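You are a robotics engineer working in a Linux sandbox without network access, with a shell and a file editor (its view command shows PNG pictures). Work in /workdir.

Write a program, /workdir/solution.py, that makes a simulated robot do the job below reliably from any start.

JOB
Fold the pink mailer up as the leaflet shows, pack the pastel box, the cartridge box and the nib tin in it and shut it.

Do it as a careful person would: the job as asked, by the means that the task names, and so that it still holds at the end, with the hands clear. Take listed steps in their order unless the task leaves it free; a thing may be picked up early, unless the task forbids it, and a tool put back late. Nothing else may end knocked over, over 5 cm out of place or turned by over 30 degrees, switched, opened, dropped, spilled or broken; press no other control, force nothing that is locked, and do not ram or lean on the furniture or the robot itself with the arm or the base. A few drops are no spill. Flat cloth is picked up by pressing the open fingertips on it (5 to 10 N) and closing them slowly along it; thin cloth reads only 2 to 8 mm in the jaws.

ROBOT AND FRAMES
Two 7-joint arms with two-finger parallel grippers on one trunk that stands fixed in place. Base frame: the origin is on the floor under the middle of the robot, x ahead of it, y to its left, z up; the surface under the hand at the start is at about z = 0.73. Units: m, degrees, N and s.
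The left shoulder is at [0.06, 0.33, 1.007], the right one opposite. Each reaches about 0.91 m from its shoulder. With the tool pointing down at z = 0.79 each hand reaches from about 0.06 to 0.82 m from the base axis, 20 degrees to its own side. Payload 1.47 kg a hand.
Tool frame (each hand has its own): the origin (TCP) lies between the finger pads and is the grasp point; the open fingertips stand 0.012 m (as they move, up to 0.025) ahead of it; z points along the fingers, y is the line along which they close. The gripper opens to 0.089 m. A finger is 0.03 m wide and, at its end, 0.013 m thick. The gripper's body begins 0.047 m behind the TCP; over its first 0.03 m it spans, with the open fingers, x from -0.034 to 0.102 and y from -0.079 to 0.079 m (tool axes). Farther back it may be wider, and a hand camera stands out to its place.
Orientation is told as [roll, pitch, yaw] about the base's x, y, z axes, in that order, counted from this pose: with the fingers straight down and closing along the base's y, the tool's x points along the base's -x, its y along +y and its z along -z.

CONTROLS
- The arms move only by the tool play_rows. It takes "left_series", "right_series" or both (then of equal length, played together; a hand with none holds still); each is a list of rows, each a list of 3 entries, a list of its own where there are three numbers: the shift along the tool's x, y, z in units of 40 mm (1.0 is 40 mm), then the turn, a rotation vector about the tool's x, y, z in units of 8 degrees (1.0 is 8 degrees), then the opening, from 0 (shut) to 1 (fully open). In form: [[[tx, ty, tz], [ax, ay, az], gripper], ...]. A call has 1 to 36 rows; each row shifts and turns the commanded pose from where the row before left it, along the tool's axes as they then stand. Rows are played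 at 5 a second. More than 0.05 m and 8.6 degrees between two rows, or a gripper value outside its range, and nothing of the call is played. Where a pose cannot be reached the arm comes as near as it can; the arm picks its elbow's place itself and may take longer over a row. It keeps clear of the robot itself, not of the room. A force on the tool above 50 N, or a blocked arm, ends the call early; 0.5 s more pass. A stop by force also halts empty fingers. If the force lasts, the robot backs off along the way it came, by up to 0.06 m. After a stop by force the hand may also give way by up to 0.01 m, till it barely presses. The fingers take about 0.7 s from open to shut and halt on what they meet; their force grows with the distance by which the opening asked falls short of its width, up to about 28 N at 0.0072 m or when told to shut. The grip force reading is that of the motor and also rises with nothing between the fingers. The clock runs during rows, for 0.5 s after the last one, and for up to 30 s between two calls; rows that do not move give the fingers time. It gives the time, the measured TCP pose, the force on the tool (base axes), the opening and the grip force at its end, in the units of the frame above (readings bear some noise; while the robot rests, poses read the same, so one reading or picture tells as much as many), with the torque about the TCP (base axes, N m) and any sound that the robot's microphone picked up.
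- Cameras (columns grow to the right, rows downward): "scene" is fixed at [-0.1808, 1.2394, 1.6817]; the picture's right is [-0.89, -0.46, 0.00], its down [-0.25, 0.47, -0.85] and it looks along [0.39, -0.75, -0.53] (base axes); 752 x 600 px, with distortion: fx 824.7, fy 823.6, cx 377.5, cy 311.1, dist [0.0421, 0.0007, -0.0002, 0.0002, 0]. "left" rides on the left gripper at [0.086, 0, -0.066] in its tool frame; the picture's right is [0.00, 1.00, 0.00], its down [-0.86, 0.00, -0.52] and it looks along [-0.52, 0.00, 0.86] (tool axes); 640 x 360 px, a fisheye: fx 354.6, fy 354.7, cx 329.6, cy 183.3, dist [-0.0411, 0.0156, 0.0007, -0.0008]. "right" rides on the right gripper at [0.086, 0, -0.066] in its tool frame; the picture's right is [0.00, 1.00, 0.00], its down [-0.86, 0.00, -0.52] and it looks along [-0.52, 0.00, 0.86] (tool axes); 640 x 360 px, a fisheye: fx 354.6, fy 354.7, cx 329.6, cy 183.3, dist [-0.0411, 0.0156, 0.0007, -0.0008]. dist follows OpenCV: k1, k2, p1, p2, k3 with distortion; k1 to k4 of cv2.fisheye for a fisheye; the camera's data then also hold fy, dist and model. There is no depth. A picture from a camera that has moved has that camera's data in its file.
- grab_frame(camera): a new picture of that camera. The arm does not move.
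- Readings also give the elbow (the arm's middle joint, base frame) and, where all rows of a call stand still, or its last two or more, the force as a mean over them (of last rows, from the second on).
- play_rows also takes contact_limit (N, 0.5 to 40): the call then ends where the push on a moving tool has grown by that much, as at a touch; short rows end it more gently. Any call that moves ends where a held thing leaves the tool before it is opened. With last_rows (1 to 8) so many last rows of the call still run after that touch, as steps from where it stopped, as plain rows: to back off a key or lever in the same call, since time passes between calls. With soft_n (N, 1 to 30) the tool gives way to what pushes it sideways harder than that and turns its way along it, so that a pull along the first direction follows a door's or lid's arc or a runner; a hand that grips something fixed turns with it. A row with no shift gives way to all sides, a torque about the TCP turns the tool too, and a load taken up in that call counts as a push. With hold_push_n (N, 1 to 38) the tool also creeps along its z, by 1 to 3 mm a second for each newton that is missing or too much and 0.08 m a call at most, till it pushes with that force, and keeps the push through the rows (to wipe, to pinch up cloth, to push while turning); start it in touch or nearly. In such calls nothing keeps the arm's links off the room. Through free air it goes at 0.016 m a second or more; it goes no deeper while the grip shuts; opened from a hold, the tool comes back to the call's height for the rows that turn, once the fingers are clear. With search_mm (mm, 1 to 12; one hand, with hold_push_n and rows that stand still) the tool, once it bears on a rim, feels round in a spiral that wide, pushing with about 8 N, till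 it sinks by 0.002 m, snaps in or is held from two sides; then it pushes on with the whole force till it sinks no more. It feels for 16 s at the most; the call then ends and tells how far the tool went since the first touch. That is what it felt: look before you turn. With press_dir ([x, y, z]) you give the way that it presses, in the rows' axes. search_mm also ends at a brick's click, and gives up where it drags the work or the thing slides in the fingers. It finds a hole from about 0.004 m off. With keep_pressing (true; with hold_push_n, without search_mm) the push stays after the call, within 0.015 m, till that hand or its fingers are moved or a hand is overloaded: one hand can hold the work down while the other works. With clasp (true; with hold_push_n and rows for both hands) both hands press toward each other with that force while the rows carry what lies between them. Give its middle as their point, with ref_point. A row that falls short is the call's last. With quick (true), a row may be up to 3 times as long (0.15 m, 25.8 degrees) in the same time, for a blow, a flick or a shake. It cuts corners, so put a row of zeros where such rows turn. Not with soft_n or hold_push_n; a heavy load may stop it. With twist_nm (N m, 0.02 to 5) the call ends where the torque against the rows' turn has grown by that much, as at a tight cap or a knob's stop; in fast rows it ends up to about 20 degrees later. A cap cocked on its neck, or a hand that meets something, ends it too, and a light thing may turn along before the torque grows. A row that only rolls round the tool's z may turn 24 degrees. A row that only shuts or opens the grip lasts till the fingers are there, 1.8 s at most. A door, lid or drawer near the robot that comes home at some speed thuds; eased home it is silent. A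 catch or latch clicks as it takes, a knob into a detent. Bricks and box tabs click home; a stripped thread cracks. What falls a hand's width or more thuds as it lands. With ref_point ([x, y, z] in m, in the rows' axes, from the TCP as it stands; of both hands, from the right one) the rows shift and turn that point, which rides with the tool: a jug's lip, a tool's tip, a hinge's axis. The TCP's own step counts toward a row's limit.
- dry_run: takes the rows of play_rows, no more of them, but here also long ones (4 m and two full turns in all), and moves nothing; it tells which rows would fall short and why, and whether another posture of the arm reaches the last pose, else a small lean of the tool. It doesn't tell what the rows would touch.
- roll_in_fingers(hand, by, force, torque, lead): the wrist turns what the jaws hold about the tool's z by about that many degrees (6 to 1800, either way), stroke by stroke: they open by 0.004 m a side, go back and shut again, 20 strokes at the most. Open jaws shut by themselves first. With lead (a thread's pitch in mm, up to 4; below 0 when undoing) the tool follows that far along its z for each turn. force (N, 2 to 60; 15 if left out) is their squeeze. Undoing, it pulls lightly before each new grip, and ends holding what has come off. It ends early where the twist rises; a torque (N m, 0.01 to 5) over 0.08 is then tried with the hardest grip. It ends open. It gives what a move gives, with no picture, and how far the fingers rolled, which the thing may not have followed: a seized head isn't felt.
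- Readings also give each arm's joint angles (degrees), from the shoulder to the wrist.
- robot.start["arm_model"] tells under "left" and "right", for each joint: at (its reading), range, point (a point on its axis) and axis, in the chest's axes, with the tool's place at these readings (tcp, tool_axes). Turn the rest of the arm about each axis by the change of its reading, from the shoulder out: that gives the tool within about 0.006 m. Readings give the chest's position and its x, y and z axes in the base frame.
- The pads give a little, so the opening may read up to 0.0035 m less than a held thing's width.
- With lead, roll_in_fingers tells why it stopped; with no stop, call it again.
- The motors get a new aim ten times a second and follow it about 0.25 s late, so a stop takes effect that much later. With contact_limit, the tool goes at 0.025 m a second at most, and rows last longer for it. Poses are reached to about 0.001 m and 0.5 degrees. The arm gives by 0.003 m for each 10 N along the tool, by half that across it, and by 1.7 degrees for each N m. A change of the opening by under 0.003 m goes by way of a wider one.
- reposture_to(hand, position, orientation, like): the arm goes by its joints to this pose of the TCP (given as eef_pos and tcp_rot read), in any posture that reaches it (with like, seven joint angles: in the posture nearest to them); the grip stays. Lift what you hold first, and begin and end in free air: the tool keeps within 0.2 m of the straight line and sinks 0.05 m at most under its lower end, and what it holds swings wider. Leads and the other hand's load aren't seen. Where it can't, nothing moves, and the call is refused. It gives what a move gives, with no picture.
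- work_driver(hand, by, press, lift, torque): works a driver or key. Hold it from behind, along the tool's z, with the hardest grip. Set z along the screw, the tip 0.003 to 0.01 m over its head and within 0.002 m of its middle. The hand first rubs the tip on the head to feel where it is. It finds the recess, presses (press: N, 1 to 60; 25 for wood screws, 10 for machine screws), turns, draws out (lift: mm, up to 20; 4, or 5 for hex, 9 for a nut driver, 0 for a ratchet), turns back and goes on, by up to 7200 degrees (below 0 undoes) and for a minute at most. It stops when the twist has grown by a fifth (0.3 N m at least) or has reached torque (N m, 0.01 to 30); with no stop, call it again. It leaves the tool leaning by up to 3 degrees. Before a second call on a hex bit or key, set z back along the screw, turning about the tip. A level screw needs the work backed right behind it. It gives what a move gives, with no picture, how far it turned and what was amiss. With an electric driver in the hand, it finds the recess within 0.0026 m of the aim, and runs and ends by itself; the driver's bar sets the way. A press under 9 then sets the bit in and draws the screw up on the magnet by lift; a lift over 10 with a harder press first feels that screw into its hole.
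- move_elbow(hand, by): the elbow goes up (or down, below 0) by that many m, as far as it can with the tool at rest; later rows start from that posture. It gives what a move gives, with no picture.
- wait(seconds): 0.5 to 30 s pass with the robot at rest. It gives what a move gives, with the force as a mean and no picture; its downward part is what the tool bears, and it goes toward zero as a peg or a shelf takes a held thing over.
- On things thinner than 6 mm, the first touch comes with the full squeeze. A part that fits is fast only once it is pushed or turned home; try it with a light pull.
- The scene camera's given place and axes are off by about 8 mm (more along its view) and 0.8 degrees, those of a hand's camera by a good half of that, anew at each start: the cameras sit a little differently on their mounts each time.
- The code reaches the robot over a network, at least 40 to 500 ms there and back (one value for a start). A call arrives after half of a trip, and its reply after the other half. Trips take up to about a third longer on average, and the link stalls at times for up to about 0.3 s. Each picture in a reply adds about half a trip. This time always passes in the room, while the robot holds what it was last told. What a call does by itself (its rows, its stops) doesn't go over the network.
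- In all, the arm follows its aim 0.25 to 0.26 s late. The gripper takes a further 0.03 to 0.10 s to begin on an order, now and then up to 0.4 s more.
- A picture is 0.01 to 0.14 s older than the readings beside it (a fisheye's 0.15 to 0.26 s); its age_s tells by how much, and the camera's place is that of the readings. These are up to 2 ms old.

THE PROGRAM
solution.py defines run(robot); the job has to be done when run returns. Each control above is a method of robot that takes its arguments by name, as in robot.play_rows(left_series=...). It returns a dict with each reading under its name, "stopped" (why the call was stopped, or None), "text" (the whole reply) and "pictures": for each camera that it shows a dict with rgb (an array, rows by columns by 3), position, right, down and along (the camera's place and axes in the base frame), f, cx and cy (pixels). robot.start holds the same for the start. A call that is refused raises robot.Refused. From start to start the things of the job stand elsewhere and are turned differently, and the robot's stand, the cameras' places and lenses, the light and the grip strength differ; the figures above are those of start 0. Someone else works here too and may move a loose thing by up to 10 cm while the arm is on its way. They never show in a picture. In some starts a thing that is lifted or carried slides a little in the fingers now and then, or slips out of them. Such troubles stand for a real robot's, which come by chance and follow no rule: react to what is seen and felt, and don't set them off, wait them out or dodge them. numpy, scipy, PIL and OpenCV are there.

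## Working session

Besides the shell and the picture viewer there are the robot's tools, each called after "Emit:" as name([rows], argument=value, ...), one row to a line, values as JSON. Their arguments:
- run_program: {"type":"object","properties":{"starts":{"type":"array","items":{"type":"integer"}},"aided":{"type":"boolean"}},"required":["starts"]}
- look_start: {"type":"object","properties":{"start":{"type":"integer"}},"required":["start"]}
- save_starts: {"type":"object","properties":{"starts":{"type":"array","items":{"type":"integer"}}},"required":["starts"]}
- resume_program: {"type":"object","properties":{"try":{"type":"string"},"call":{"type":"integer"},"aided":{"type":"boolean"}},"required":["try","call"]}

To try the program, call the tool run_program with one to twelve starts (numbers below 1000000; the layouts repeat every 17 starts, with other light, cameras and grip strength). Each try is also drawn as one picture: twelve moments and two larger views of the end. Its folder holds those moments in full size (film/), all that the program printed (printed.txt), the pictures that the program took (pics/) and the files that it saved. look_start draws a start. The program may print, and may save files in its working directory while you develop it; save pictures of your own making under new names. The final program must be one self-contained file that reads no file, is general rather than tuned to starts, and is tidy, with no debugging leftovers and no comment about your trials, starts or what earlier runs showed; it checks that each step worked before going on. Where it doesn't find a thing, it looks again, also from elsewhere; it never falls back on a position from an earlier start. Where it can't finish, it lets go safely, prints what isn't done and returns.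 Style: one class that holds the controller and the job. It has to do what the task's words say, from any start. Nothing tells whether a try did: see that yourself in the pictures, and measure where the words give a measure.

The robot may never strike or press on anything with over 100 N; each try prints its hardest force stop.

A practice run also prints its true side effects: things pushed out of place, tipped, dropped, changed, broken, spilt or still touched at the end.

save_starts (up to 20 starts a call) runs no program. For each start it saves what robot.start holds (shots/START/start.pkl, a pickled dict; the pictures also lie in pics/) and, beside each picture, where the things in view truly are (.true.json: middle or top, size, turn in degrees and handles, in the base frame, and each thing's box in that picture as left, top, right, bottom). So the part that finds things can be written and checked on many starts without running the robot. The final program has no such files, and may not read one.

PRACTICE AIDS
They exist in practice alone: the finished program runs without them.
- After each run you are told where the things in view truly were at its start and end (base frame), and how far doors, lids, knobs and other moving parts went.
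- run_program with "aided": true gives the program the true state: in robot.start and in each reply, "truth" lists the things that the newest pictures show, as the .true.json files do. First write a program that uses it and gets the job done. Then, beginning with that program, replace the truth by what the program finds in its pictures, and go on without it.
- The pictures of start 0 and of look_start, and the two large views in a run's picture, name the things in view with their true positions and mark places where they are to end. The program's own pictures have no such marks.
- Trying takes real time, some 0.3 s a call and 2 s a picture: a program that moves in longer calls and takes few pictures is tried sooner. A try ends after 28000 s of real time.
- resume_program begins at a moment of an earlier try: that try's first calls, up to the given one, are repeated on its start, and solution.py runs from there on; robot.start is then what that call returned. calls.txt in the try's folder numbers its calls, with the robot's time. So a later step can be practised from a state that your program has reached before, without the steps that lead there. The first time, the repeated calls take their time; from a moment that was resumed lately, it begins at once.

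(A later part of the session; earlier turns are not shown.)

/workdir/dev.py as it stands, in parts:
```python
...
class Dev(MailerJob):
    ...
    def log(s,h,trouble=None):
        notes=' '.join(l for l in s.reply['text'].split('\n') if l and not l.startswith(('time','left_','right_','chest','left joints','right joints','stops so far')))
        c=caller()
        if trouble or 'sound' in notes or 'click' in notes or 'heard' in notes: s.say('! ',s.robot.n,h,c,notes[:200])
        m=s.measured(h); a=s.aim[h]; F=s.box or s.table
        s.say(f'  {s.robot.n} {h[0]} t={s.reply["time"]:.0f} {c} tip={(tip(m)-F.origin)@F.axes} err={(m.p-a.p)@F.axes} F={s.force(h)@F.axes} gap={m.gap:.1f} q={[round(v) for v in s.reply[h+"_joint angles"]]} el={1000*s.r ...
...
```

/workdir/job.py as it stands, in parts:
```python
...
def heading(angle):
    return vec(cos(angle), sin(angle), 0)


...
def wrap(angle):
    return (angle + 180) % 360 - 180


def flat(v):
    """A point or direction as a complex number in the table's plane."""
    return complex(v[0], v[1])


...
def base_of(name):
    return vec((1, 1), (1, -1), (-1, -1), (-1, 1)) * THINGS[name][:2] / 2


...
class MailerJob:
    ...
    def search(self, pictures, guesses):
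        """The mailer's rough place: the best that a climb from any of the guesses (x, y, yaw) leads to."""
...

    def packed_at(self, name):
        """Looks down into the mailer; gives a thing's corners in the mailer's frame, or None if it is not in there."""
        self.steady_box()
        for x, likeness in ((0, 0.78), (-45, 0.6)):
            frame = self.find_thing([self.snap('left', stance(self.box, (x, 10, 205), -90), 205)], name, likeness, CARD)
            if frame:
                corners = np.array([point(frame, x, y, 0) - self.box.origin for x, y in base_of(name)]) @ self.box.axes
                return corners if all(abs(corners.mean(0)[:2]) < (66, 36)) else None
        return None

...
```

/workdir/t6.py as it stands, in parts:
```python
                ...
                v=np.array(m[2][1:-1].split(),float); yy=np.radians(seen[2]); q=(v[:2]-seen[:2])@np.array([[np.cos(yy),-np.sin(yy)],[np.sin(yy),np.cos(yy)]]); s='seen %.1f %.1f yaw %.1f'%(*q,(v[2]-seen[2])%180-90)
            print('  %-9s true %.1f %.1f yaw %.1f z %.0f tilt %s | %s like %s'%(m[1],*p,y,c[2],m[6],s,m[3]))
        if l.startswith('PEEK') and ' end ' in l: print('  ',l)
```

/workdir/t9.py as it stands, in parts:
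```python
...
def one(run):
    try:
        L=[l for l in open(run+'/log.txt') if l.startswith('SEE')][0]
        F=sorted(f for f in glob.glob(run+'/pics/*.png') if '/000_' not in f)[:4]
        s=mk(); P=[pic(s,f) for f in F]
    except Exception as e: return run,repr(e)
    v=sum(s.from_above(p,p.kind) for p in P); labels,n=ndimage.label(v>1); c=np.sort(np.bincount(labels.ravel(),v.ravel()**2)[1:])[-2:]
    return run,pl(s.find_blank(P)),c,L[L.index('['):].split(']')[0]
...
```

Emit:
run_program(starts=[68,78,69,70,72,75,80,83])

```text
start 68: the program ran to its end; ended at 1066 s after 406 calls; force stops 0; side effects: none; picture: runs/132_start68/film.png
truly, at the start (base frame, m): pink mailer middle [0.336, -0.126, 0.731], turned -103.0 degrees; pastel box middle [0.499, 0.161, 0.739], turned -111.0 degrees; pink mailer inside top [0.34, -0.126, 0.733], turned -103.0 degrees; cartridge box middle [0.599, 0.105, 0.738], turned -114.0 degrees; nib tin middle [0.302, 0.188, 0.738], turned -58.0 degrees; teal art marker cap middle [0.42, 0.289, 0.74], turned 82.0 degrees; orange art marker cap middle [0.436, 0.341, 0.74], turned 89.0 degrees; yellow art marker cap middle [0.328, 0.286, 0.74], turned 102.0 degrees; pink mailer left inner wall middle [0.376, 0.047, 0.731], turned to -0.0 degrees (shut 90.0, open 0.0); purple art marker cap middle [0.43, 0.392, 0.74], turned 98.0 degrees; pink mailer back wall middle [0.411, -0.143, 0.731], turned to -0.0 degrees (shut 90.0, open 0.0); pink mailer left wall top middle [0.369, 0.018, 0.731], turned to -0.0 degrees (shut 90.0, open 0.0); pink mailer lid middle [0.484, -0.159, 0.731], turned to -0.0 degrees (shut 90.0, open 0.0); blue art marker cap middle [0.307, 0.336, 0.74], turned 102.0 degrees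; pink mailer left back ear middle [0.433, -0.039, 0.731], turned to 0.0 degrees (shut 90.0, open 0.0); pink mailer right lid wing middle [0.463, -0.254, 0.731], turned to 0.0 degrees (shut 90.0, open 0.0)
truly, at the end (base frame, m): pink mailer middle [0.493, -0.023, 0.731], turned -89.0 degrees; pastel box middle [0.495, 0.019, 0.742], turned 178.0 degrees; pink mailer inside top [0.497, -0.023, 0.733], turned -89.0 degrees; cartridge box middle [0.488, -0.029, 0.741], turned -179.0 degrees; nib tin middle [0.486, -0.07, 0.741], turned -5.0 degrees; pink mailer lid middle [0.493, -0.023, 0.784], turned to 91.4 degrees (shut 90.0, open 0.0); pink mailer left wall top middle [0.491, 0.062, 0.787], turned to 79.7 degrees (shut 90.0, open 0.0); pink mailer front wall middle [0.444, -0.024, 0.759], turned to 89.1 degrees (shut 90.0, open 0.0); pink mailer tuck flap middle [0.447, -0.024, 0.758], turned to 88.1 degrees (shut 90.0, open 0.0); pink mailer left lid wing middle [0.493, 0.053, 0.764], turned to 94.1 degrees (shut 90.0, open 0.0); pink mailer left inner wall middle [0.491, 0.059, 0.761], turned to 99.4 degrees (shut 90.0, open 0.0); pink mailer left front ear middle [0.463, 0.062, 0.758], turned to 89.4 degrees (shut 90.0, open 0.0); pink mailer left outer wall middle [0.491, 0.066, 0.759], turned to 89.6 degrees (shut 90.0, open 0.0); pink mailer right wall top middle [0.495, -0.108, 0.787], turned to 79.3 degrees (shut 90.0, open 0.0); pink mailer back wall middle [0.541, -0.022, 0.759], turned to 91.3 degrees (shut 90.0, open 0.0); pink mailer right lid wing middle [0.496, -0.098, 0.764], turned to 94.1 degrees (shut 90.0, open 0.0)
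truly, parts that move: pink mailer left inner wall turns from 90 (shut) to 0 (open) degrees: -0 at the start, -0 to 125.3 on the way, 99.4 at the end; pink mailer back wall turns from 90 (shut) to 0 (open) degrees: -0 at the start, -0.1 to 92.8 on the way, 91.3 at the end; pink mailer left wall top turns from 90 (shut) to 0 (open) degrees: -0 at the start, -0.3 to 84.9 on the way, 79.7 at the end; pink mailer lid turns from 90 (shut) to 0 (open) degrees: -0 at the start, -6.2 to 91.5 on the way, 91.4 at the end; pink mailer left back ear turns from 90 (shut) to 0 (open) degrees: 0 at the start, -33 to 147.1 on the way, 89.4 at the end; pink mailer right lid wing turns from 90 (shut) to 0 (open) degrees: 0 at the start, -0.1 to 172 on the way, 94.1 at the end; pink mailer left front ear turns from 90 (shut) to 0 (open) degrees: -0 at the start, -27.9 to 171.4 on the way, 89.4 at the end; pink mailer left outer wall turns from 90 (shut) to 0 (open) degrees: -0 at the start, -9.4 to 90.5 on the way, 89.6 at the end
DONE 10

start 78: the program ran to its end; ended at 613 s after 248 calls; force stops 0; side effects: none; picture: runs/132_start78/film.png
truly, at the start (base frame, m): pink mailer middle [0.561, -0.242, 0.731], turned -81.0 degrees; pastel box middle [0.435, -0.066, 0.739], turned 110.0 degrees; pink mailer inside top [0.565, -0.242, 0.733], turned -81.0 degrees; cartridge box middle [0.487, 0.033, 0.738], turned 105.0 degrees; nib tin middle [0.597, 0.026, 0.738], turned 0.0 degrees; pink mailer right front ear middle [0.504, -0.359, 0.731], turned to -0.0 degrees (shut 90.0, open 0.0); pink mailer right outer wall middle [0.58, -0.357, 0.731], turned to -0.0 degrees (shut 90.0, open 0.0); pink mailer right wall top middle [0.585, -0.387, 0.731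], turned to -0.0 degrees (shut 90.0, open 0.0); pink mailer right inner wall middle [0.589, -0.417, 0.731], turned to -0.0 degrees (shut 90.0, open 0.0); pink mailer front wall middle [0.486, -0.255, 0.731], turned to 0.0 degrees (shut 90.0, open 0.0); yellow art marker cap middle [0.479, 0.135, 0.74], turned 102.0 degrees; album spacer middle [0.476, -0.595, 0.747], turned -90.0 degrees; album spacer middle [0.432, -0.595, 0.747], turned -90.0 degrees; blue art marker cap middle [0.457, 0.186, 0.74], turned 102.0 degrees; album spacer middle [0.52, -0.595, 0.747], turned -90.0 degrees; pink mailer right back ear middle [0.652, -0.335, 0.731], turned to 0.0 degrees (shut 90.0, open 0.0)
truly, at the end (base frame, m): pink mailer middle [0.472, -0.119, 0.731], turned -87.0 degrees; pastel box middle [0.678, 0.296, 0.739], turned 90.0 degrees; pink mailer inside top [0.476, -0.119, 0.733], turned -87.0 degrees; cartridge box middle [0.682, 0.21, 0.738], turned -91.0 degrees; nib tin middle [0.666, 0.12, 0.738], turned -90.0 degrees; pink mailer right lid wing middle [0.53, -0.213, 0.834], turned to 0.2 degrees (shut 90.0, open 0.0); pink mailer right front ear middle [0.44, -0.206, 0.763], turned to 91.1 degrees (shut 90.0, open 0.0); pink mailer lid middle [0.524, -0.116, 0.834], turned to 1.4 degrees (shut 90.0, open 0.0); pink mailer tuck flap middle [0.525, -0.116, 0.905], turned to 1.4 degrees (shut 90.0, open 0.0); pink mailer right back ear middle [0.506, -0.204, 0.758], turned to 85.1 degrees (shut 90.0, open 0.0); pink mailer front wall middle [0.414, -0.123, 0.757], turned to 70.7 degrees (shut 90.0, open 0.0); pink mailer right outer wall middle [0.479, -0.235, 0.732], turned to 0.3 degrees (shut 90.0, open 0.0); pink mailer back wall middle [0.522, -0.116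, 0.759], turned to 87.4 degrees (shut 90.0, open 0.0); pink mailer right wall top middle [0.481, -0.266, 0.732], turned to 0.1 degrees (shut 90.0, open 0.0); pink mailer right inner wall middle [0.483, -0.296, 0.732], turned to -0.0 degrees (shut 90.0, open 0.0); pink mailer left inner wall middle [0.466, -0.023, 0.791], turned to 69.6 degrees (shut 90.0, open 0.0)
truly, parts that move: pink mailer right front ear turns from 90 (shut) to 0 (open) degrees: -0 at the start, -27.9 to 172 on the way, 91.1 at the end; pink mailer right outer wall turns from 90 (shut) to 0 (open) degrees: -0 at the start, -0 to 2.8 on the way, 0.3 at the end; pink mailer right wall top turns from 90 (shut) to 0 (open) degrees: -0 at the start, -0 to 0.2 on the way, 0.1 at the end; pink mailer right inner wall turns from 90 (shut) to 0 (open) degrees: -0 at the start, -0 to -0 on the way, -0 at the end; pink mailer front wall turns from 90 (shut) to 0 (open) degrees: 0 at the start, -0.1 to 146.6 on the way, 70.7 at the end; pink mailer right back ear turns from 90 (shut) to 0 (open) degrees: 0 at the start, -38 to 147 on the way, 85.1 at the end; pink mailer left front ear turns from 90 (shut) to 0 (open) degrees: -0 at the start, -27.9 to 172 on the way, 87.3 at the end; pink mailer left outer wall turns from 90 (shut) to 0 (open) degrees: -0 at the start, -10.6 to 90.5 on the way, 90.1 at the end
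FAILED the left wall RuntimeError('the left outer wall would not stay folded')

start 69: the program ran to its end; ended at 1080 s after 434 calls; force stops 0; side effects: none; picture: runs/132_start69/film.png
truly, at the start (base frame, m): pink mailer middle [0.638, -0.341, 0.731], turned -170.0 degrees; pastel box middle [0.448, 0.005, 0.739], turned 169.0 degrees; pink mailer inside top [0.639, -0.345, 0.733], turned -170.0 degrees; cartridge box middle [0.75, -0.038, 0.738], turned -73.0 degrees; nib tin middle [0.592, -0.019, 0.738], turned -21.0 degrees; yellow art marker cap middle [0.478, 0.136, 0.74], turned 102.0 degrees; teal art marker cap middle [0.57, 0.139, 0.74], turned 82.0 degrees; pink mailer right inner wall middle [0.464, -0.372, 0.731], turned to -0.0 degrees (shut 90.0, open 0.0); pink mailer right wall top middle [0.493, -0.367, 0.731], turned to -0.0 degrees (shut 90.0, open 0.0); pink mailer right front ear middle [0.52, -0.286, 0.731], turned to -0.0 degrees (shut 90.0, open 0.0); blue art marker cap middle [0.457, 0.186, 0.74], turned 102.0 degrees; pink mailer right outer wall middle [0.524, -0.361, 0.731], turned to -0.0 degrees (shut 90.0, open 0.0); orange art marker cap middle [0.586, 0.191, 0.74], turned 89.0 degrees; pink mailer right back ear middle [0.546, -0.434, 0.731], turned to 0.0 degrees (shut 90.0, open 0.0); red art marker cap middle [0.467, 0.247, 0.74], turned 87.0 degrees; pink mailer front wall middle [0.625, -0.266, 0.731], turned to 0.0 degrees (shut 90.0, open 0.0)
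truly, at the end (base frame, m): pink mailer middle [0.481, -0.123, 0.731], turned -90.0 degrees; pastel box middle [0.478, -0.084, 0.742], turned 1.0 degrees; pink mailer inside top [0.485, -0.123, 0.733], turned -90.0 degrees; cartridge box middle [0.474, -0.136, 0.741], turned 0.0 degrees; nib tin middle [0.482, -0.181, 0.741], turned 5.0 degrees; pink mailer lid middle [0.482, -0.123, 0.796], turned to 76.9 degrees (shut 90.0, open 0.0); pink mailer tuck flap middle [0.435, -0.123, 0.782], turned to 100.8 degrees (shut 90.0, open 0.0); pink mailer left wall top middle [0.48, -0.038, 0.787], turned to 76.1 degrees (shut 90.0, open 0.0); pink mailer left lid wing middle [0.477, -0.047, 0.777], turned to 93.8 degrees (shut 90.0, open 0.0); pink mailer front wall middle [0.432, -0.123, 0.759], turned to 90.7 degrees (shut 90.0, open 0.0); pink mailer right wall top middle [0.481, -0.208, 0.787], turned to 78.7 degrees (shut 90.0, open 0.0); pink mailer right lid wing middle [0.478, -0.198, 0.777], turned to 93.7 degrees (shut 90.0, open 0.0); pink mailer left front ear middle [0.453, -0.038, 0.757], turned to 89.4 degrees (shut 90.0, open 0.0); pink mailer left inner wall middle [0.48, -0.041, 0.761], turned to 103.0 degrees (shut 90.0, open 0.0); pink mailer left outer wall middle [0.48, -0.034, 0.759], turned to 89.7 degrees (shut 90.0, open 0.0); pink mailer right front ear middle [0.453, -0.208, 0.757], turned to 89.4 degrees (shut 90.0, open 0.0)
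truly, parts that move: pink mailer right inner wall turns from 90 (shut) to 0 (open) degrees: -0 at the start, -0 to 123.6 on the way, 100.4 at the end; pink mailer right wall top turns from 90 (shut) to 0 (open) degrees: -0 at the start, -0.3 to 81.6 on the way, 78.7 at the end; pink mailer right front ear turns from 90 (shut) to 0 (open) degrees: -0 at the start, -27.9 to 172 on the way, 89.4 at the end; pink mailer right outer wall turns from 90 (shut) to 0 (open) degrees: -0 at the start, -0.1 to 90.6 on the way, 89.6 at the end; pink mailer right back ear turns from 90 (shut) to 0 (open) degrees: 0 at the start, -39.3 to 145.3 on the way, 89.4 at the end; pink mailer front wall turns from 90 (shut) to 0 (open) degrees: 0 at the start, -0.2 to 146.7 on the way, 90.7 at the end; pink mailer back wall turns from 90 (shut) to 0 (open) degrees: -0 at the start, -0.2 to 91.4 on the way, 91.4 at the end; pink mailer right lid wing turns from 90 (shut) to 0 (open) degrees: 0 at the start, 0 to 172 on the way, 93.7 at the end
FAILED shutting the lid RuntimeError('the lid would not shut')

start 70: the program ran to its end; ended at 1085 s after 447 calls; force stops 0; side effects: none; picture: runs/132_start70/film.png
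truly, at the start (base frame, m): pink mailer middle [0.591, -0.082, 0.731], turned 137.0 degrees; pastel box middle [0.474, 0.207, 0.739], turned 110.0 degrees; pink mailer inside top [0.588, -0.085, 0.733], turned 137.0 degrees; cartridge box middle [0.796, 0.192, 0.738], turned 99.0 degrees; nib tin middle [0.591, 0.153, 0.738], turned 88.0 degrees; orange art marker cap middle [0.586, 0.341, 0.74], turned 89.0 degrees; teal art marker cap middle [0.57, 0.289, 0.74], turned 82.0 degrees; purple art marker cap middle [0.58, 0.392, 0.74], turned 98.0 degrees; yellow art marker cap middle [0.478, 0.286, 0.74], turned 102.0 degrees; blue art marker cap middle [0.457, 0.336, 0.74], turned 102.0 degrees; red art marker cap middle [0.467, 0.397, 0.74], turned 87.0 degrees; green art marker cap middle [0.579, 0.446, 0.74], turned 80.0 degrees; pink art marker cap middle [0.456, 0.442, 0.74], turned 103.0 degrees; pink mailer right lid wing middle [0.416, -0.126, 0.731], turned to 0.0 degrees (shut 90.0, open 0.0); pink mailer lid middle [0.487, -0.192, 0.731], turned to -0.0 degrees (shut 90.0, open 0.0); pink mailer tuck flap middle [0.438, -0.244, 0.731], turned to -0.0 degrees (shut 90.0, open 0.0)
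truly, at the end (base frame, m): pink mailer middle [0.486, -0.019, 0.731], turned -90.0 degrees; pastel box middle [0.488, 0.023, 0.742], turned -17.0 degrees; pink mailer inside top [0.49, -0.019, 0.733], turned -90.0 degrees; cartridge box middle [0.478, -0.029, 0.741], turned 171.0 degrees; nib tin middle [0.474, -0.068, 0.741], turned -6.0 degrees; pink mailer lid middle [0.487, -0.019, 0.794], turned to 80.2 degrees (shut 90.0, open 0.0); pink mailer tuck flap middle [0.44, -0.019, 0.777], turned to 97.3 degrees (shut 90.0, open 0.0); pink mailer left wall top middle [0.486, 0.066, 0.787], turned to 76.9 degrees (shut 90.0, open 0.0); pink mailer left lid wing middle [0.484, 0.058, 0.774], turned to 88.7 degrees (shut 90.0, open 0.0); pink mailer front wall middle [0.436, -0.019, 0.759], turned to 87.8 degrees (shut 90.0, open 0.0); pink mailer right wall top middle [0.486, -0.105, 0.787], turned to 81.7 degrees (shut 90.0, open 0.0); pink mailer left front ear middle [0.457, 0.066, 0.758], turned to 89.4 degrees (shut 90.0, open 0.0); pink mailer right lid wing middle [0.484, -0.095, 0.774], turned to 93.5 degrees (shut 90.0, open 0.0); pink mailer left inner wall middle [0.486, 0.062, 0.761], turned to 102.1 degrees (shut 90.0, open 0.0); pink mailer left outer wall middle [0.486, 0.069, 0.759], turned to 89.6 degrees (shut 90.0, open 0.0); pink mailer back wall middle [0.534, -0.019, 0.759], turned to 91.2 degrees (shut 90.0, open 0.0)
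truly, parts that move: pink mailer right lid wing turns from 90 (shut) to 0 (open) degrees: 0 at the start, -0.2 to 172 on the way, 93.5 at the end; pink mailer lid turns from 90 (shut) to 0 (open) degrees: -0 at the start, -6.3 to 80.2 on the way, 80.2 at the end; pink mailer tuck flap turns from 90 (shut) to 0 (open) degrees: -0 at the start, -0 to 111.1 on the way, 97.3 at the end; pink mailer right back ear turns from 90 (shut) to 0 (open) degrees: 0 at the start, -36.8 to 147.6 on the way, 89.4 at the end; pink mailer back wall turns from 90 (shut) to 0 (open) degrees: -0 at the start, -0 to 92.8 on the way, 91.2 at the end; pink mailer right inner wall turns from 90 (shut) to 0 (open) degrees: -0 at the start, -0 to 124.7 on the way, 97.4 at the end; pink mailer left lid wing turns from 90 (shut) to 0 (open) degrees: 0 at the start, 0 to 172 on the way, 88.7 at the end; pink mailer right wall top turns from 90 (shut) to 0 (open) degrees: -0 at the start, -0 to 85.6 on the way, 81.7 at the end
FAILED shutting the lid RuntimeError('the lid would not shut')

start 72: the program ran to its end; ended at 887 s after 385 calls; force stops 0; side effects: none; picture: runs/132_start72/film.png
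truly, at the start (base frame, m): pink mailer middle [0.539, -0.137, 0.731], turned -76.0 degrees; pastel box middle [0.48, 0.156, 0.739], turned 63.0 degrees; pink mailer inside top [0.543, -0.136, 0.733], turned -76.0 degrees; cartridge box middle [0.624, 0.083, 0.738], turned -16.0 degrees; nib tin middle [0.734, 0.051, 0.738], turned -31.0 degrees; yellow art marker cap middle [0.478, 0.236, 0.74], turned 102.0 degrees; teal art marker cap middle [0.57, 0.239, 0.74], turned 82.0 degrees; blue art marker cap middle [0.457, 0.286, 0.74], turned 102.0 degrees; orange art marker cap middle [0.586, 0.291, 0.74], turned 89.0 degrees; pink mailer left inner wall middle [0.497, 0.034, 0.731], turned to -0.0 degrees (shut 90.0, open 0.0); red art marker cap middle [0.467, 0.347, 0.74], turned 87.0 degrees; purple art marker cap middle [0.58, 0.342, 0.74], turned 98.0 degrees; pink mailer left wall top middle [0.504, 0.005, 0.731], turned to -0.0 degrees (shut 90.0, open 0.0); pink mailer front wall middle [0.465, -0.156, 0.731], turned to 0.0 degrees (shut 90.0, open 0.0); pink mailer right front ear middle [0.491, -0.258, 0.731], turned to -0.0 degrees (shut 90.0, open 0.0); pink mailer left outer wall middle [0.511, -0.025, 0.731], turned to -0.0 degrees (shut 90.0, open 0.0)
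truly, at the end (base frame, m): pink mailer middle [0.462, -0.028, 0.731], turned -85.0 degrees; pastel box middle [0.456, 0.014, 0.742], turned -171.0 degrees; pink mailer inside top [0.466, -0.027, 0.733], turned -85.0 degrees; cartridge box middle [0.456, -0.036, 0.741], turned 4.0 degrees; nib tin middle [0.459, -0.076, 0.741], turned 5.0 degrees; pink mailer lid middle [0.463, -0.028, 0.784], turned to 91.4 degrees (shut 90.0, open 0.0); pink mailer left wall top middle [0.454, 0.057, 0.787], turned to 75.7 degrees (shut 90.0, open 0.0); pink mailer front wall middle [0.413, -0.032, 0.759], turned to 87.8 degrees (shut 90.0, open 0.0); pink mailer tuck flap middle [0.416, -0.032, 0.758], turned to 88.1 degrees (shut 90.0, open 0.0); pink mailer left lid wing middle [0.456, 0.048, 0.764], turned to 93.7 degrees (shut 90.0, open 0.0); pink mailer left front ear middle [0.426, 0.054, 0.758], turned to 89.4 degrees (shut 90.0, open 0.0); pink mailer left inner wall middle [0.455, 0.053, 0.761], turned to 103.3 degrees (shut 90.0, open 0.0); pink mailer left outer wall middle [0.454, 0.06, 0.759], turned to 89.7 degrees (shut 90.0, open 0.0); pink mailer right wall top middle [0.47, -0.112, 0.787], turned to 76.4 degrees (shut 90.0, open 0.0); pink mailer back wall middle [0.51, -0.023, 0.759], turned to 91.4 degrees (shut 90.0, open 0.0); pink mailer right lid wing middle [0.471, -0.103, 0.764], turned to 94.4 degrees (shut 90.0, open 0.0)
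truly, parts that move: pink mailer left inner wall turns from 90 (shut) to 0 (open) degrees: -0 at the start, -0 to 123.7 on the way, 103.3 at the end; pink mailer left wall top turns from 90 (shut) to 0 (open) degrees: -0 at the start, -0.2 to 80.2 on the way, 75.7 at the end; pink mailer front wall turns from 90 (shut) to 0 (open) degrees: 0 at the start, 0 to 145.2 on the way, 87.8 at the end; pink mailer right front ear turns from 90 (shut) to 0 (open) degrees: -0 at the start, -25.1 to 172 on the way, 89.6 at the end; pink mailer left outer wall turns from 90 (shut) to 0 (open) degrees: -0 at the start, -9 to 90.5 on the way, 89.7 at the end; pink mailer left front ear turns from 90 (shut) to 0 (open) degrees: -0 at the start, -25.1 to 169.6 on the way, 89.4 at the end; pink mailer right outer wall turns from 90 (shut) to 0 (open) degrees: -0 at the start, -0 to 90.5 on the way, 89.7 at the end; pink mailer right wall top turns from 90 (shut) to 0 (open) degrees: -0 at the start, -0 to 81.1 on the way, 76.4 at the end
DONE 10

start 75: the program ran to its end; ended at 1003 s after 413 calls; force stops 0; side effects: none; picture: runs/132_start75/film.png
truly, at the start (base frame, m): pink mailer middle [0.437, -0.103, 0.731], turned 153.0 degrees; pastel box middle [0.569, 0.239, 0.739], turned -79.0 degrees; pink mailer inside top [0.435, -0.107, 0.733], turned 153.0 degrees; cartridge box middle [0.627, 0.059, 0.738], turned 164.0 degrees; nib tin middle [0.417, 0.169, 0.738], turned -126.0 degrees; teal art marker cap middle [0.47, 0.289, 0.74], turned 82.0 degrees; yellow art marker cap middle [0.379, 0.285, 0.74], turned 102.0 degrees; orange art marker cap middle [0.486, 0.341, 0.74], turned 89.0 degrees; blue art marker cap middle [0.357, 0.336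, 0.74], turned 102.0 degrees; purple art marker cap middle [0.48, 0.392, 0.74], turned 98.0 degrees; red art marker cap middle [0.367, 0.397, 0.74], turned 87.0 degrees; pink mailer back wall middle [0.403, -0.172, 0.731], turned to -0.0 degrees (shut 90.0, open 0.0); green art marker cap middle [0.479, 0.446, 0.74], turned 80.0 degrees; pink mailer front wall middle [0.471, -0.035, 0.731], turned to 0.0 degrees (shut 90.0, open 0.0); pink mailer left outer wall middle [0.541, -0.155, 0.731], turned to -0.0 degrees (shut 90.0, open 0.0); pink mailer left back ear middle [0.498, -0.218, 0.731], turned to 0.0 degrees (shut 90.0, open 0.0)
truly, at the end (base frame, m): pink mailer middle [0.487, -0.024, 0.731], turned -86.0 degrees; pastel box middle [0.488, 0.019, 0.742], turned 173.0 degrees; pink mailer inside top [0.491, -0.024, 0.733], turned -86.0 degrees; cartridge box middle [0.479, -0.03, 0.741], turned -176.0 degrees; nib tin middle [0.479, -0.072, 0.741], turned -2.0 degrees; pink mailer lid middle [0.487, -0.024, 0.784], turned to 91.2 degrees (shut 90.0, open 0.0); pink mailer left wall top middle [0.481, 0.061, 0.787], turned to 78.3 degrees (shut 90.0, open 0.0); pink mailer front wall middle [0.437, -0.028, 0.759], turned to 88.9 degrees (shut 90.0, open 0.0); pink mailer tuck flap middle [0.441, -0.027, 0.758], turned to 88.3 degrees (shut 90.0, open 0.0); pink mailer left lid wing middle [0.482, 0.053, 0.765], turned to 90.2 degrees (shut 90.0, open 0.0); pink mailer left inner wall middle [0.481, 0.057, 0.761], turned to 100.8 degrees (shut 90.0, open 0.0); pink mailer left front ear middle [0.452, 0.059, 0.758], turned to 89.4 degrees (shut 90.0, open 0.0); pink mailer left outer wall middle [0.48, 0.064, 0.759], turned to 89.6 degrees (shut 90.0,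 open 0.0); pink mailer right wall top middle [0.493, -0.109, 0.787], turned to 78.6 degrees (shut 90.0, open 0.0); pink mailer back wall middle [0.535, -0.02, 0.759], turned to 91.4 degrees (shut 90.0, open 0.0); pink mailer right lid wing middle [0.493, -0.099, 0.765], turned to 93.6 degrees (shut 90.0, open 0.0)
truly, parts that move: pink mailer back wall turns from 90 (shut) to 0 (open) degrees: -0 at the start, -0 to 92.9 on the way, 91.4 at the end; pink mailer front wall turns from 90 (shut) to 0 (open) degrees: 0 at the start, -0.1 to 148.2 on the way, 88.9 at the end; pink mailer left outer wall turns from 90 (shut) to 0 (open) degrees: -0 at the start, -12.2 to 90.6 on the way, 89.6 at the end; pink mailer left back ear turns from 90 (shut) to 0 (open) degrees: 0 at the start, -37.1 to 147 on the way, 89.4 at the end; pink mailer left front ear turns from 90 (shut) to 0 (open) degrees: -0 at the start, -34.5 to 172 on the way, 89.4 at the end; pink mailer left wall top turns from 90 (shut) to 0 (open) degrees: -0 at the start, -0.3 to 82.9 on the way, 78.3 at the end; pink mailer right outer wall turns from 90 (shut) to 0 (open) degrees: -0 at the start, -0 to 90.6 on the way, 89.6 at the end; pink mailer lid turns from 90 (shut) to 0 (open) degrees: -0 at the start, -6.4 to 91.4 on the way, 91.2 at the end
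DONE 10

start 80: the program ran to its end; ended at 1148 s after 479 calls; force stops 0; side effects: none; picture: runs/132_start80/film.png
truly, at the start (base frame, m): pink mailer middle [0.452, -0.256, 0.731], turned -102.0 degrees; pastel box middle [0.571, 0.018, 0.739], turned -85.0 degrees; pink mailer inside top [0.456, -0.257, 0.733], turned -102.0 degrees; cartridge box middle [0.664, -0.066, 0.738], turned 124.0 degrees; nib tin middle [0.645, 0.115, 0.738], turned -45.0 degrees; pink mailer back wall middle [0.527, -0.272, 0.731], turned to -0.0 degrees (shut 90.0, open 0.0); pink mailer right back ear middle [0.503, -0.375, 0.731], turned to 0.0 degrees (shut 90.0, open 0.0); pink mailer right lid wing middle [0.58, -0.383, 0.731], turned to 0.0 degrees (shut 90.0, open 0.0); pink mailer lid middle [0.6, -0.288, 0.731], turned to -0.0 degrees (shut 90.0, open 0.0); pink mailer right outer wall middle [0.427, -0.369, 0.731], turned to -0.0 degrees (shut 90.0, open 0.0); pink mailer right wall top middle [0.421, -0.399, 0.731], turned to -0.0 degrees (shut 90.0, open 0.0); pink mailer right inner wall middle [0.414, -0.429, 0.731], turned to -0.0 degrees (shut 90.0, open 0.0); pink mailer left back ear middle [0.548, -0.168, 0.731], turned to 0.0 degrees (shut 90.0, open 0.0); pink mailer front wall middle [0.377, -0.24, 0.731], turned to 0.0 degrees (shut 90.0, open 0.0); pink mailer right front ear middle [0.356, -0.344, 0.731], turned to -0.0 degrees (shut 90.0, open 0.0); pink mailer tuck flap middle [0.67, -0.303, 0.731], turned to -0.0 degrees (shut 90.0, open 0.0)
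truly, at the end (base frame, m): pink mailer middle [0.523, -0.132, 0.731], turned -100.0 degrees; pastel box middle [0.532, -0.096, 0.742], turned 173.0 degrees; pink mailer inside top [0.527, -0.133, 0.733], turned -100.0 degrees; cartridge box middle [0.51, -0.143, 0.75], turned 167.0 degrees; nib tin middle [0.504, -0.179, 0.741], turned -13.0 degrees; pink mailer tuck flap middle [0.468, -0.122, 0.838], turned to 7.9 degrees (shut 90.0, open 0.0); pink mailer lid middle [0.531, -0.134, 0.808], turned to 64.2 degrees (shut 90.0, open 0.0); pink mailer left lid wing middle [0.536, -0.058, 0.791], turned to 93.7 degrees (shut 90.0, open 0.0); pink mailer left wall top middle [0.539, -0.049, 0.788], turned to 73.4 degrees (shut 90.0, open 0.0); pink mailer right lid wing middle [0.509, -0.207, 0.791], turned to 93.7 degrees (shut 90.0, open 0.0); pink mailer front wall middle [0.476, -0.124, 0.759], turned to 91.4 degrees (shut 90.0, open 0.0); pink mailer right wall top middle [0.508, -0.216, 0.787], turned to 76.7 degrees (shut 90.0, open 0.0); pink mailer left outer wall middle [0.539, -0.046, 0.759], turned to 89.7 degrees (shut 90.0, open 0.0); pink mailer right inner wall middle [0.509, -0.213, 0.761], turned to 102.3 degrees (shut 90.0, open 0.0); pink mailer back wall middle [0.572, -0.141, 0.759], turned to 88.7 degrees (shut 90.0, open 0.0); pink mailer right outer wall middle [0.507, -0.219, 0.759], turned to 89.6 degrees (shut 90.0, open 0.0)
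truly, parts that move: pink mailer back wall turns from 90 (shut) to 0 (open) degrees: -0 at the start, -0 to 91.4 on the way, 88.7 at the end; pink mailer right back ear turns from 90 (shut) to 0 (open) degrees: 0 at the start, -37 to 145.1 on the way, 89.4 at the end; pink mailer right lid wing turns from 90 (shut) to 0 (open) degrees: 0 at the start, 0 to 172 on the way, 93.7 at the end; pink mailer lid turns from 90 (shut) to 0 (open) degrees: -0 at the start, -7 to 104.2 on the way, 64.2 at the end; pink mailer right outer wall turns from 90 (shut) to 0 (open) degrees: -0 at the start, -0 to 90.5 on the way, 89.6 at the end; pink mailer right wall top turns from 90 (shut) to 0 (open) degrees: -0 at the start, -0 to 80.2 on the way, 76.7 at the end; pink mailer right inner wall turns from 90 (shut) to 0 (open) degrees: -0 at the start, -0 to 124.9 on the way, 102.3 at the end; pink mailer left back ear turns from 90 (shut) to 0 (open) degrees: 0 at the start, -32.4 to 144.9 on the way, 89.4 at the end
FAILED shutting the lid RuntimeError('the lid would not shut')

start 83: the program ran to its end; ended at 1022 s after 382 calls; force stops 0; side effects: none; picture: runs/132_start83/film.png
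truly, at the start (base frame, m): pink mailer middle [0.474, -0.134, 0.731], turned -18.0 degrees; pastel box middle [0.407, 0.253, 0.739], turned 125.0 degrees; pink mailer inside top [0.475, -0.13, 0.733], turned -18.0 degrees; cartridge box middle [0.408, 0.164, 0.738], turned -15.0 degrees; nib tin middle [0.527, 0.145, 0.738], turned -148.0 degrees; yellow art marker cap middle [0.428, 0.336, 0.74], turned 102.0 degrees; teal art marker cap middle [0.52, 0.339, 0.74], turned 82.0 degrees; blue art marker cap middle [0.407, 0.386, 0.74], turned 102.0 degrees; orange art marker cap middle [0.536, 0.391, 0.74], turned 89.0 degrees; red art marker cap middle [0.417, 0.447, 0.74], turned 87.0 degrees; purple art marker cap middle [0.53, 0.442, 0.74], turned 98.0 degrees; pink mailer tuck flap middle [0.542, 0.078, 0.731], turned to -0.0 degrees (shut 90.0, open 0.0); pink art marker cap middle [0.406, 0.492, 0.74], turned 103.0 degrees; green art marker cap middle [0.529, 0.496, 0.74], turned 80.0 degrees; pink mailer left lid wing middle [0.428, 0.04, 0.731], turned to 0.0 degrees (shut 90.0, open 0.0); pink mailer front wall middle [0.451, -0.206, 0.731], turned to 0.0 degrees (shut 90.0, open 0.0)
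truly, at the end (base frame, m): pink mailer middle [0.491, -0.019, 0.731], turned -90.0 degrees; pastel box middle [0.493, 0.021, 0.742], turned -2.0 degrees; pink mailer inside top [0.495, -0.019, 0.733], turned -90.0 degrees; cartridge box middle [0.482, -0.025, 0.741], turned -1.0 degrees; nib tin middle [0.492, -0.073, 0.741], turned -167.0 degrees; pink mailer lid middle [0.492, -0.019, 0.796], turned to 77.3 degrees (shut 90.0, open 0.0); pink mailer tuck flap middle [0.445, -0.019, 0.781], turned to 100.6 degrees (shut 90.0, open 0.0); pink mailer left wall top middle [0.49, 0.066, 0.787], turned to 76.8 degrees (shut 90.0, open 0.0); pink mailer left lid wing middle [0.487, 0.056, 0.777], turned to 94.3 degrees (shut 90.0, open 0.0); pink mailer front wall middle [0.442, -0.019, 0.759], turned to 90.6 degrees (shut 90.0, open 0.0); pink mailer right wall top middle [0.491, -0.104, 0.787], turned to 80.7 degrees (shut 90.0, open 0.0); pink mailer right lid wing middle [0.488, -0.095, 0.776], turned to 94.7 degrees (shut 90.0, open 0.0); pink mailer left front ear middle [0.463, 0.066, 0.757], turned to 89.4 degrees (shut 90.0, open 0.0); pink mailer left inner wall middle [0.49, 0.062, 0.761], turned to 102.2 degrees (shut 90.0, open 0.0); pink mailer left outer wall middle [0.49, 0.069, 0.759], turned to 89.7 degrees (shut 90.0, open 0.0); pink mailer back wall middle [0.539, -0.019, 0.759], turned to 91.4 degrees (shut 90.0, open 0.0)
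truly, parts that move: pink mailer tuck flap turns from 90 (shut) to 0 (open) degrees: -0 at the start, -0 to 112.8 on the way, 100.6 at the end; pink mailer left lid wing turns from 90 (shut) to 0 (open) degrees: 0 at the start, 0 to 172 on the way, 94.3 at the end; pink mailer front wall turns from 90 (shut) to 0 (open) degrees: 0 at the start, -0.1 to 146.8 on the way, 90.6 at the end; pink mailer left front ear turns from 90 (shut) to 0 (open) degrees: -0 at the start, -27.9 to 172 on the way, 89.4 at the end; pink mailer left outer wall turns from 90 (shut) to 0 (open) degrees: -0 at the start, -11.2 to 90.5 on the way, 89.7 at the end; pink mailer left back ear turns from 90 (shut) to 0 (open) degrees: 0 at the start, -37.1 to 144 on the way, 89.4 at the end; pink mailer back wall turns from 90 (shut) to 0 (open) degrees: -0 at the start, -0.1 to 92.9 on the way, 91.4 at the end; pink mailer left wall top turns from 90 (shut) to 0 (open) degrees: -0 at the start, -0.3 to 81.5 on the way, 76.8 at the end
FAILED shutting the lid RuntimeError('the lid would not shut')
```

```bash
cd /workdir; cat > t10.py <<'E'
import sys,glob,re,numpy as np
from job import *
for run in sorted(sum([glob.glob('runs/'+a+'*') for a in sys.argv[1:]],[])):
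    print(run); box=None; on=False
    for l in open(run+'/log.txt'):
        w=l.split()
        if l.startswith('MARK after fold_lid'): on=True
        if l.startswith('SEE'): box=np.array(l[l.index('[')+1:l.index(']')].split(),float)
        if not on: continue
        if l.startswith('THING') and 'packed_at' in l:
            if '[' not in l: print('  ',l.strip()[:100]); continue
            v=np.array(l[l.index('[')+1:l.index(']')].split(),float); z=(flat(v)-flat(box))/flat(heading(box[2])); yaw=wrap(2*(v[2]-box[2]-90))/2
            name=w[2]+' '+w[3]; c=(base_of(name)@(1,1j))*flat(heading(yaw+90))+z
            t=re.search(r'\(\[(.*?)\], (.*?), (.*?)\)',l); tt=''
            if t:
                q=1000*np.array(t[1].split(','),float); zt=(flat(q)-flat(box))/flat(heading(box[2])); tt=' true %.1f %.1f yaw %.1f z %.0f'%(zt.real,zt.imag,wrap(2*(float(t[2])-box[2]-90))/2,q[2])
            print('  ',w[1],w[2],'x %.1f y %.1f yaw %.1f  span %.1f %.1f like %s'%(z.real,z.imag,yaw,c.real.min(),c.real.max(),l[l.index(']')+1:].split()[0]),tt)
        elif re.search(r'(shove|set_down):\d+<',l) and l.startswith('  ') and 'trim' not in l and 'fly' not in l and 'leave' not in l:
            print('        ',w[0],w[3].split('<')[0],re.search(r'tip=.*gap=[\d.]*',l)[0])
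        elif l.startswith('! ') and 'fly' not in l: print('     ',l[:130].strip())
E
python t10.py 132_start69 132_start70 132_start83 132_start80
```

```text
runs/132_start69
         362 set_down:752 tip=[-14.1 -14.7  15.3] err=[-0.1  1.6  0.7] F=[ 0.4 -0.4 -1.5] gap=49.9
         363 set_down:756 tip=[-14.6 -15.6  32.6] err=[-0.6  0.9  0.8] F=[-0.5 -0.1  0.6] gap=57.3
   366 pastel x -14.9 y 0.6 yaw 0.1  span -40.0 10.1 like 0.95 
         368 shove:820 tip=[22.7 -2.8 41. ] err=[ 0.4 -0.2  2.3] F=[-0.6 -1.8  3.1] gap=0.0
         371 shove:822 tip=[-5.2 -3.4 16.2] err=[-0.9  0.1  1.7] F=[1.1 0.2 2.2] gap=0.0
         372 shove:823 tip=[-1.2 -3.6 30.4] err=[-0.9 -0.1 -0.1] F=[-0.7 -0.4  2.1] gap=0.0
   375 pastel x -43.7 y 0.5 yaw 2.0  span -70.1 -17.4 like 0.93 
         385 set_down:752 tip=[ 23.5 -10.6  13.3] err=[-0.6  1.5  0.5] F=[-0.9  0.5 -0.3] gap=36.1
         386 set_down:756 tip=[ 22.8 -10.4  30.7] err=[-1.3  1.8  1.3] F=[-0.7  0.2 -0.5] gap=42.7
   389 nib x 23.0 y -1.0 yaw -2.6  span 3.7 42.4 like 0.86 
         391 shove:820 tip=[-7.7 -3.7 39.8] err=[0.7 0.6 2.1] F=[-0.   0.3  0.2] gap=0.0
         395 shove:822 tip=[17.7 -3.6 12.9] err=[0.1 0.7 0.2] F=[0.4 0.5 0.2] gap=0.0
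         396 shove:823 tip=[13.6 -3.1 30.2] err=[0.1 1.2 1.5] F=[-0.7 -0.4  0. ] gap=0.0
   THING 399 nib tin packed_at:806<pack_aside:1384 None 0.78 None
   401 nib x 60.9 y 7.1 yaw 4.6  span 40.6 81.3 like 0.77 
         411 set_down:752 tip=[ 11.9 -11.8  27.5] err=[0.2 0.4 1.6] F=[-0.5  0.9 -1. ] gap=39.1
         412 set_down:756 tip=[ 13.  -12.   44.4] err=[1.3 0.4 1.6] F=[-0.9 -0.1 -0.1] gap=47.0
   415 cartridge x 10.6 y -2.7 yaw 0.3  span -9.6 30.7 like 0.94 
      !  425 left shut_lid:1248<shut:1395 stopped in row 4 (left hand): the held thing left the tool; the commanded pose is now the meas
      !  428 right let_go:1005<shut:1396 stopped in row 6 (right hand): the held thing left the tool; the commanded pose is now the meas
      !  Traceback (most recent call last):
runs/132_start70
   THING 338 pastel box packed_at:806<pack_thing:1369 None 0.78 None
   340 pastel x -457.6 y 172.7 yaw 78.7  span -500.7 -414.4 like 0.86 
         361 set_down:752 tip=[-13.7 -15.9  16.1] err=[1.1 1.5 2.4] F=[ 0.  -0.9  2.7] gap=50.4
         362 set_down:756 tip=[-14.7 -16.7  30.8] err=[0.  1.2 0. ] F=[-0.3 -0.8 -0.1] gap=57.5
   365 pastel x -14.5 y -0.7 yaw -1.5  span -40.5 11.5 like 0.94 
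         367 shove:820 tip=[23.8 -3.1 39.8] err=[0.3 1.  1.1] F=[-2.1 -0.5 -1.1] gap=0.0
         369 shove:822 tip=[-4.2 -3.6 17.2] err=[0.4 0.5 1.5] F=[ 0.6 -0.4  2. ] gap=0.0
         370 shove:823 tip=[-0.7 -3.5 32.5] err=[-0.2  0.6  0.8] F=[ 0.1 -0.4 -0.2] gap=0.0
   373 pastel x -44.4 y 8.2 yaw -16.0  span -79.2 -9.6 like 0.88 
      !  385 left set_down:752<stow:793 stopped in row 6 (left hand): the force on the tool changed by as much as was asked; the command
         385 set_down:752 tip=[ 24.8 -11.1  15.9] err=[0. 0. 0.] F=[-0.5 -0.1  0. ] gap=36.1
         386 set_down:752 tip=[96.8  3.  52.8] err=[-1.   6.6 12.1] F=[ 2.6 -1.3 23.6] gap=60.3
         387 set_down:756 tip=[ 24.7 -12.2  32.6] err=[ 0.  -0.8  0.1] F=[-0.4 -0.8 -0.2] gap=43.0
   390 nib x 24.4 y -1.6 yaw -2.7  span 5.0 43.8 like 0.85 
         392 shove:820 tip=[-5.4 -5.4 36.5] err=[ 1.6 -0.3 -1.1] F=[0.3 0.1 0.2] gap=0.3
         396 shove:822 tip=[18.1 -5.1 15.5] err=[ 0.9 -0.8  0.1] F=[ 0.8  0.6 -0.5] gap=0.3
         397 shove:823 tip=[12.6 -4.3 31.7] err=[-0.6  0.   0.3] F=[-0.3 -0.4  0.1] gap=0.3
   400 nib x 47.7 y -4.7 yaw -10.2  span 24.6 70.7 like 0.83 
   410 cartridge x -233.4 y 210.4 yaw 51.7  span -268.5 -198.2 like 0.88 
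         424 set_down:752 tip=[  7.3 -11.9  27.4] err=[-0.3  0.1  1.4] F=[0.3 1.  1. ] gap=39.6
         425 set_down:756 tip=[  7.2 -13.   42.8] err=[-0.3 -0.7  0. ] F=[-0.2  0.2 -0.8] gap=46.5
   428 cartridge x 8.2 y -1.8 yaw -9.3  span -16.2 32.6 like 0.93 
      !  441 right let_go:1005<shut:1396 stopped in row 7 (right hand): the held thing left the tool; the commanded pose is now the meas
      !  Traceback (most recent call last):
runs/132_start80
         322 set_down:752 tip=[-12.9 -15.2  13.9] err=[0.4 0.7 1.1] F=[ 0.4  0.2 -0.6] gap=49.9
         323 set_down:756 tip=[-12.7 -14.3  31.8] err=[0.7 1.8 1.8] F=[-0.1  0.6  0. ] gap=57.1
   326 pastel x -12.9 y 4.0 yaw -0.4  span -38.2 12.4 like 0.91 
         328 shove:820 tip=[27.6 -0.4 46.9] err=[2.6 0.4 8.1] F=[-5.6 -4.8  8.9] gap=0.0
         331 shove:822 tip=[-4.1 -0.5 14.2] err=[0.9 0.2 2. ] F=[ 2.3 -1.   2.3] gap=0.0
         332 shove:823 tip=[-0.6  0.4 29.7] err=[0.4 1.1 1.5] F=[-0.5 -1.4  1.8] gap=0.0
   335 pastel x -41.9 y 5.8 yaw 3.7  span -69.4 -14.5 like 0.92 
         346 set_down:752 tip=[ 23.6 -11.1  13.8] err=[1.  1.1 2.3] F=[-0.1 -1.1  2.1] gap=36.0
         347 set_down:756 tip=[ 23.1 -11.7  29.4] err=[0.4 0.6 1.2] F=[-0.8 -0.9  0.6] gap=43.1
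   350 nib x 22.9 y -2.5 yaw -3.5  span 3.1 42.7 like 0.83 
         352 shove:820 tip=[-7.7 -4.7 38.8] err=[1.2 1.1 1.1] F=[-0.7  0.3  0. ] gap=0.0
         355 shove:822 tip=[18.7 -3.6 22.6] err=[1.3 1.9 9.3] F=[-2.8 -0.2 11.4] gap=0.0
         356 shove:823 tip=[14.2 -4.9 30.7] err=[0.9 0.7 1.4] F=[-0.2  0.2 -0.4] gap=0.0
   359 nib x 39.8 y -4.2 yaw -5.3  span 19.1 60.5 like 0.81 
         361 shove:820 tip=[ 7.9 -6.8 39.7] err=[0.8 0.7 2. ] F=[ 0.3 -0.2 -0.6] gap=0.3
         364 shove:822 tip=[17.1 -7.4 14.9] err=[0.4 0.2 1.5] F=[-0.4  0.3  0.4] gap=0.3
         365 shove:823 tip=[12.7 -6.7 31.8] err=[-0.   0.9  2.4] F=[ 0.1 -0.5  0.7] gap=0.3
   368 nib x 47.1 y -4.4 yaw -9.3  span 24.5 69.7 like 0.79 
      !  379 left set_down:752<stow:793 stopped in row 3 (left hand): the force on the tool changed by as much as was asked; the command
         379 set_down:752 tip=[  6.9 -11.9  30. ] err=[0. 0. 0.] F=[-0.4 -1.1  1.5] gap=39.8
         380 set_down:752 tip=[95.7  2.6 53.1] err=[-0.8  5.6 10.5] F=[ 0.1 -2.4 25.2] gap=59.5
         381 set_down:751 tip=[  3.3 -12.2  32.3] err=[-0.7 -0.3 -0.1] F=[-0.3 -0.5 -0.8] gap=39.8
      !  382 left set_down:752<stow:793 stopped in row 3 (left hand): the force on the tool changed by as much as was asked; the command
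         382 set_down:752 tip=[  3.3 -12.5  30.2] err=[0. 0. 0.] F=[ 0.1  0.1 -0.1] gap=39.8
         383 set_down:752 tip=[95.3  3.1 53.1] err=[-1.3  6.  10.4] F=[ 0.5  0.  24.2] gap=59.9
         384 set_down:751 tip=[ 10.  -11.6  31.5] err=[ 1.   0.1 -0.9] F=[ 0.7  0.4 -0.7] gap=39.8
      !  385 left set_down:752<stow:793 stopped in row 3 (left hand): the force on the tool changed by as much as was asked; the command
         385 set_down:752 tip=[ 10.5 -12.   29.1] err=[0. 0. 0.] F=[0.6 0.1 0. ] gap=39.8
         386 set_down:752 tip=[95.7  2.8 53.3] err=[-0.7  5.8 10.7] F=[ 0.1  0.7 20. ] gap=59.1
         387 set_down:751 tip=[  1.2 -11.6  31.8] err=[-0.4  0.1 -0.6] F=[-0.9 -0.3 -0.1] gap=39.8
      !  388 left set_down:752<stow:793 stopped in row 3 (left hand): the force on the tool changed by as much as was asked; the command
         388 set_down:752 tip=[  0.5 -10.6  30.1] err=[0. 0. 0.] F=[ 0.7 -0.4  0.1] gap=39.8
         389 set_down:752 tip=[95.8  3.  53. ] err=[-0.6  5.9 10.4] F=[-0.8  1.3 20.5] gap=59.3
         390 set_down:751 tip=[ 11.  -12.4  31.5] err=[-0.5 -0.7 -0.9] F=[0.9 0.  0.2] gap=39.8
      !  391 left set_down:752<stow:793 stopped in row 3 (left hand): the force on the tool changed by as much as was asked; the command
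         391 set_down:752 tip=[ 13.1 -11.6  29.1] err=[0. 0. 0.] F=[-0.8  0.2  0.6] gap=39.8
         392 set_down:752 tip=[96.   3.  52.9] err=[-0.6  6.  10.2] F=[ 0.4  0.5 20.9] gap=59.8
         393 set_down:756 tip=[ 12.8 -11.5  45.3] err=[-0.3  0.3 -0.6] F=[ 0.   0.  -0.1] gap=46.7
   396 cartridge x 11.0 y -1.1 yaw 4.9  span -11.4 33.4 like 0.91 
      !  401 left shut_lid:1237<shut:1395 left hand out of reach, approached as far as the arm can: row 4 (row 4: the arm is stretched;
      !  404 left shut_lid:1241<shut:1395 stopped in row 9 (left hand): the held thing left the tool; the commanded pose is now the meas
      !  412 left shut_lid:1247<shut:1395 stopped in row 6 (left hand): the held thing left the tool; the commanded pose is now the meas
      !  416 right let_go:1005<shut:1396 stopped in row 5 (right hand): the held thing left the tool; the commanded pose is now the meas
      !  431 left shut_lid:1237<shut:1395 left hand out of reach, approached as far as the arm can: row 1 (row 1: the arm is stretched;
      !  442 left shut_lid:1248<shut:1395 stopped in row 4 (left hand): the held thing left the tool; the commanded pose is now the meas
      !  445 right let_go:1005<shut:1396 stopped in row 6 (right hand): the held thing left the tool; the commanded pose is now the meas
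      !  460 left shut_lid:1237<shut:1395 left hand out of reach, approached as far as the arm can: row 1 (row 1: the arm is stretched;
      !  470 left shut_lid:1248<shut:1395 stopped in row 3 (left hand): the held thing left the tool; the commanded pose is now the meas
      !  473 right let_go:1005<shut:1396 stopped in row 6 (right hand): the held thing left the tool; the commanded pose is now the meas
      !  Traceback (most recent call last):
runs/132_start83
         314 set_down:752 tip=[-14.5 -14.7  14.1] err=[-0.5  1.5 -0.4] F=[ 0.3 -0.1 -0.5] gap=49.9
         315 set_down:756 tip=[-13.9 -15.2  32.1] err=[0.1 1.3 0.4] F=[-0.6 -0.2 -0.5] gap=57.0
   318 pastel x -15.0 y 3.7 yaw -0.1  span -40.0 10.1 like 0.93 
         320 shove:820 tip=[22.7  0.1 40.3] err=[0.5 1.2 1.6] F=[-0.5 -1.7  4.1] gap=0.1
         322 shove:822 tip=[-4.1 -0.8 17.4] err=[0.5 0.4 1.7] F=[ 2.5 -0.2  1.9] gap=0.1
         323 shove:823 tip=[-0.8 -0.1 32.2] err=[-0.2  1.2  0.5] F=[-0.8 -0.8  1.3] gap=0.1
   326 pastel x -41.4 y 5.9 yaw -0.1  span -66.5 -16.4 like 0.92 
         337 set_down:752 tip=[ 23.6 -11.   12.2] err=[-0.2  2.6  0.3] F=[-0.1 -0.  -0.8] gap=36.3
         338 set_down:756 tip=[ 23.5 -12.4  29.4] err=[-0.4  1.2  0.9] F=[ 0.6 -0.1 -0.8] gap=42.7
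   341 nib x 22.7 y -2.0 yaw -2.7  span 3.4 42.1 like 0.87 
         343 shove:820 tip=[-8.5 -4.  38.2] err=[0.2 1.4 0.5] F=[0.4 0.2 0.5] gap=0.0
         346 shove:822 tip=[17.9 -5.5 14.8] err=[0.1 1.5 0.8] F=[-0.4 -0.4 -0.1] gap=0.0
         347 shove:823 tip=[14.3 -6.3 30.6] err=[0.4 0.7 0.6] F=[ 0.5  0.3 -0.6] gap=0.0
   350 nib x 54.3 y 6.9 yaw 7.8  span 32.4 76.2 like 0.83 
         361 set_down:752 tip=[  6.7 -12.9  24.7] err=[-0.8  0.8  0.1] F=[ 0.6 -0.6 -0.6] gap=39.2
         362 set_down:756 tip=[  7.  -13.8  41.7] err=[-0.6  0.1  0.1] F=[0.6 0.  0. ] gap=47.4
   365 cartridge x 6.5 y -4.2 yaw -1.0  span -14.0 27.0 like 0.94 
      !  376 right let_go:1005<shut:1396 stopped in row 6 (right hand): the held thing left the tool; the commanded pose is now the meas
      !  Traceback (most recent call last):
```

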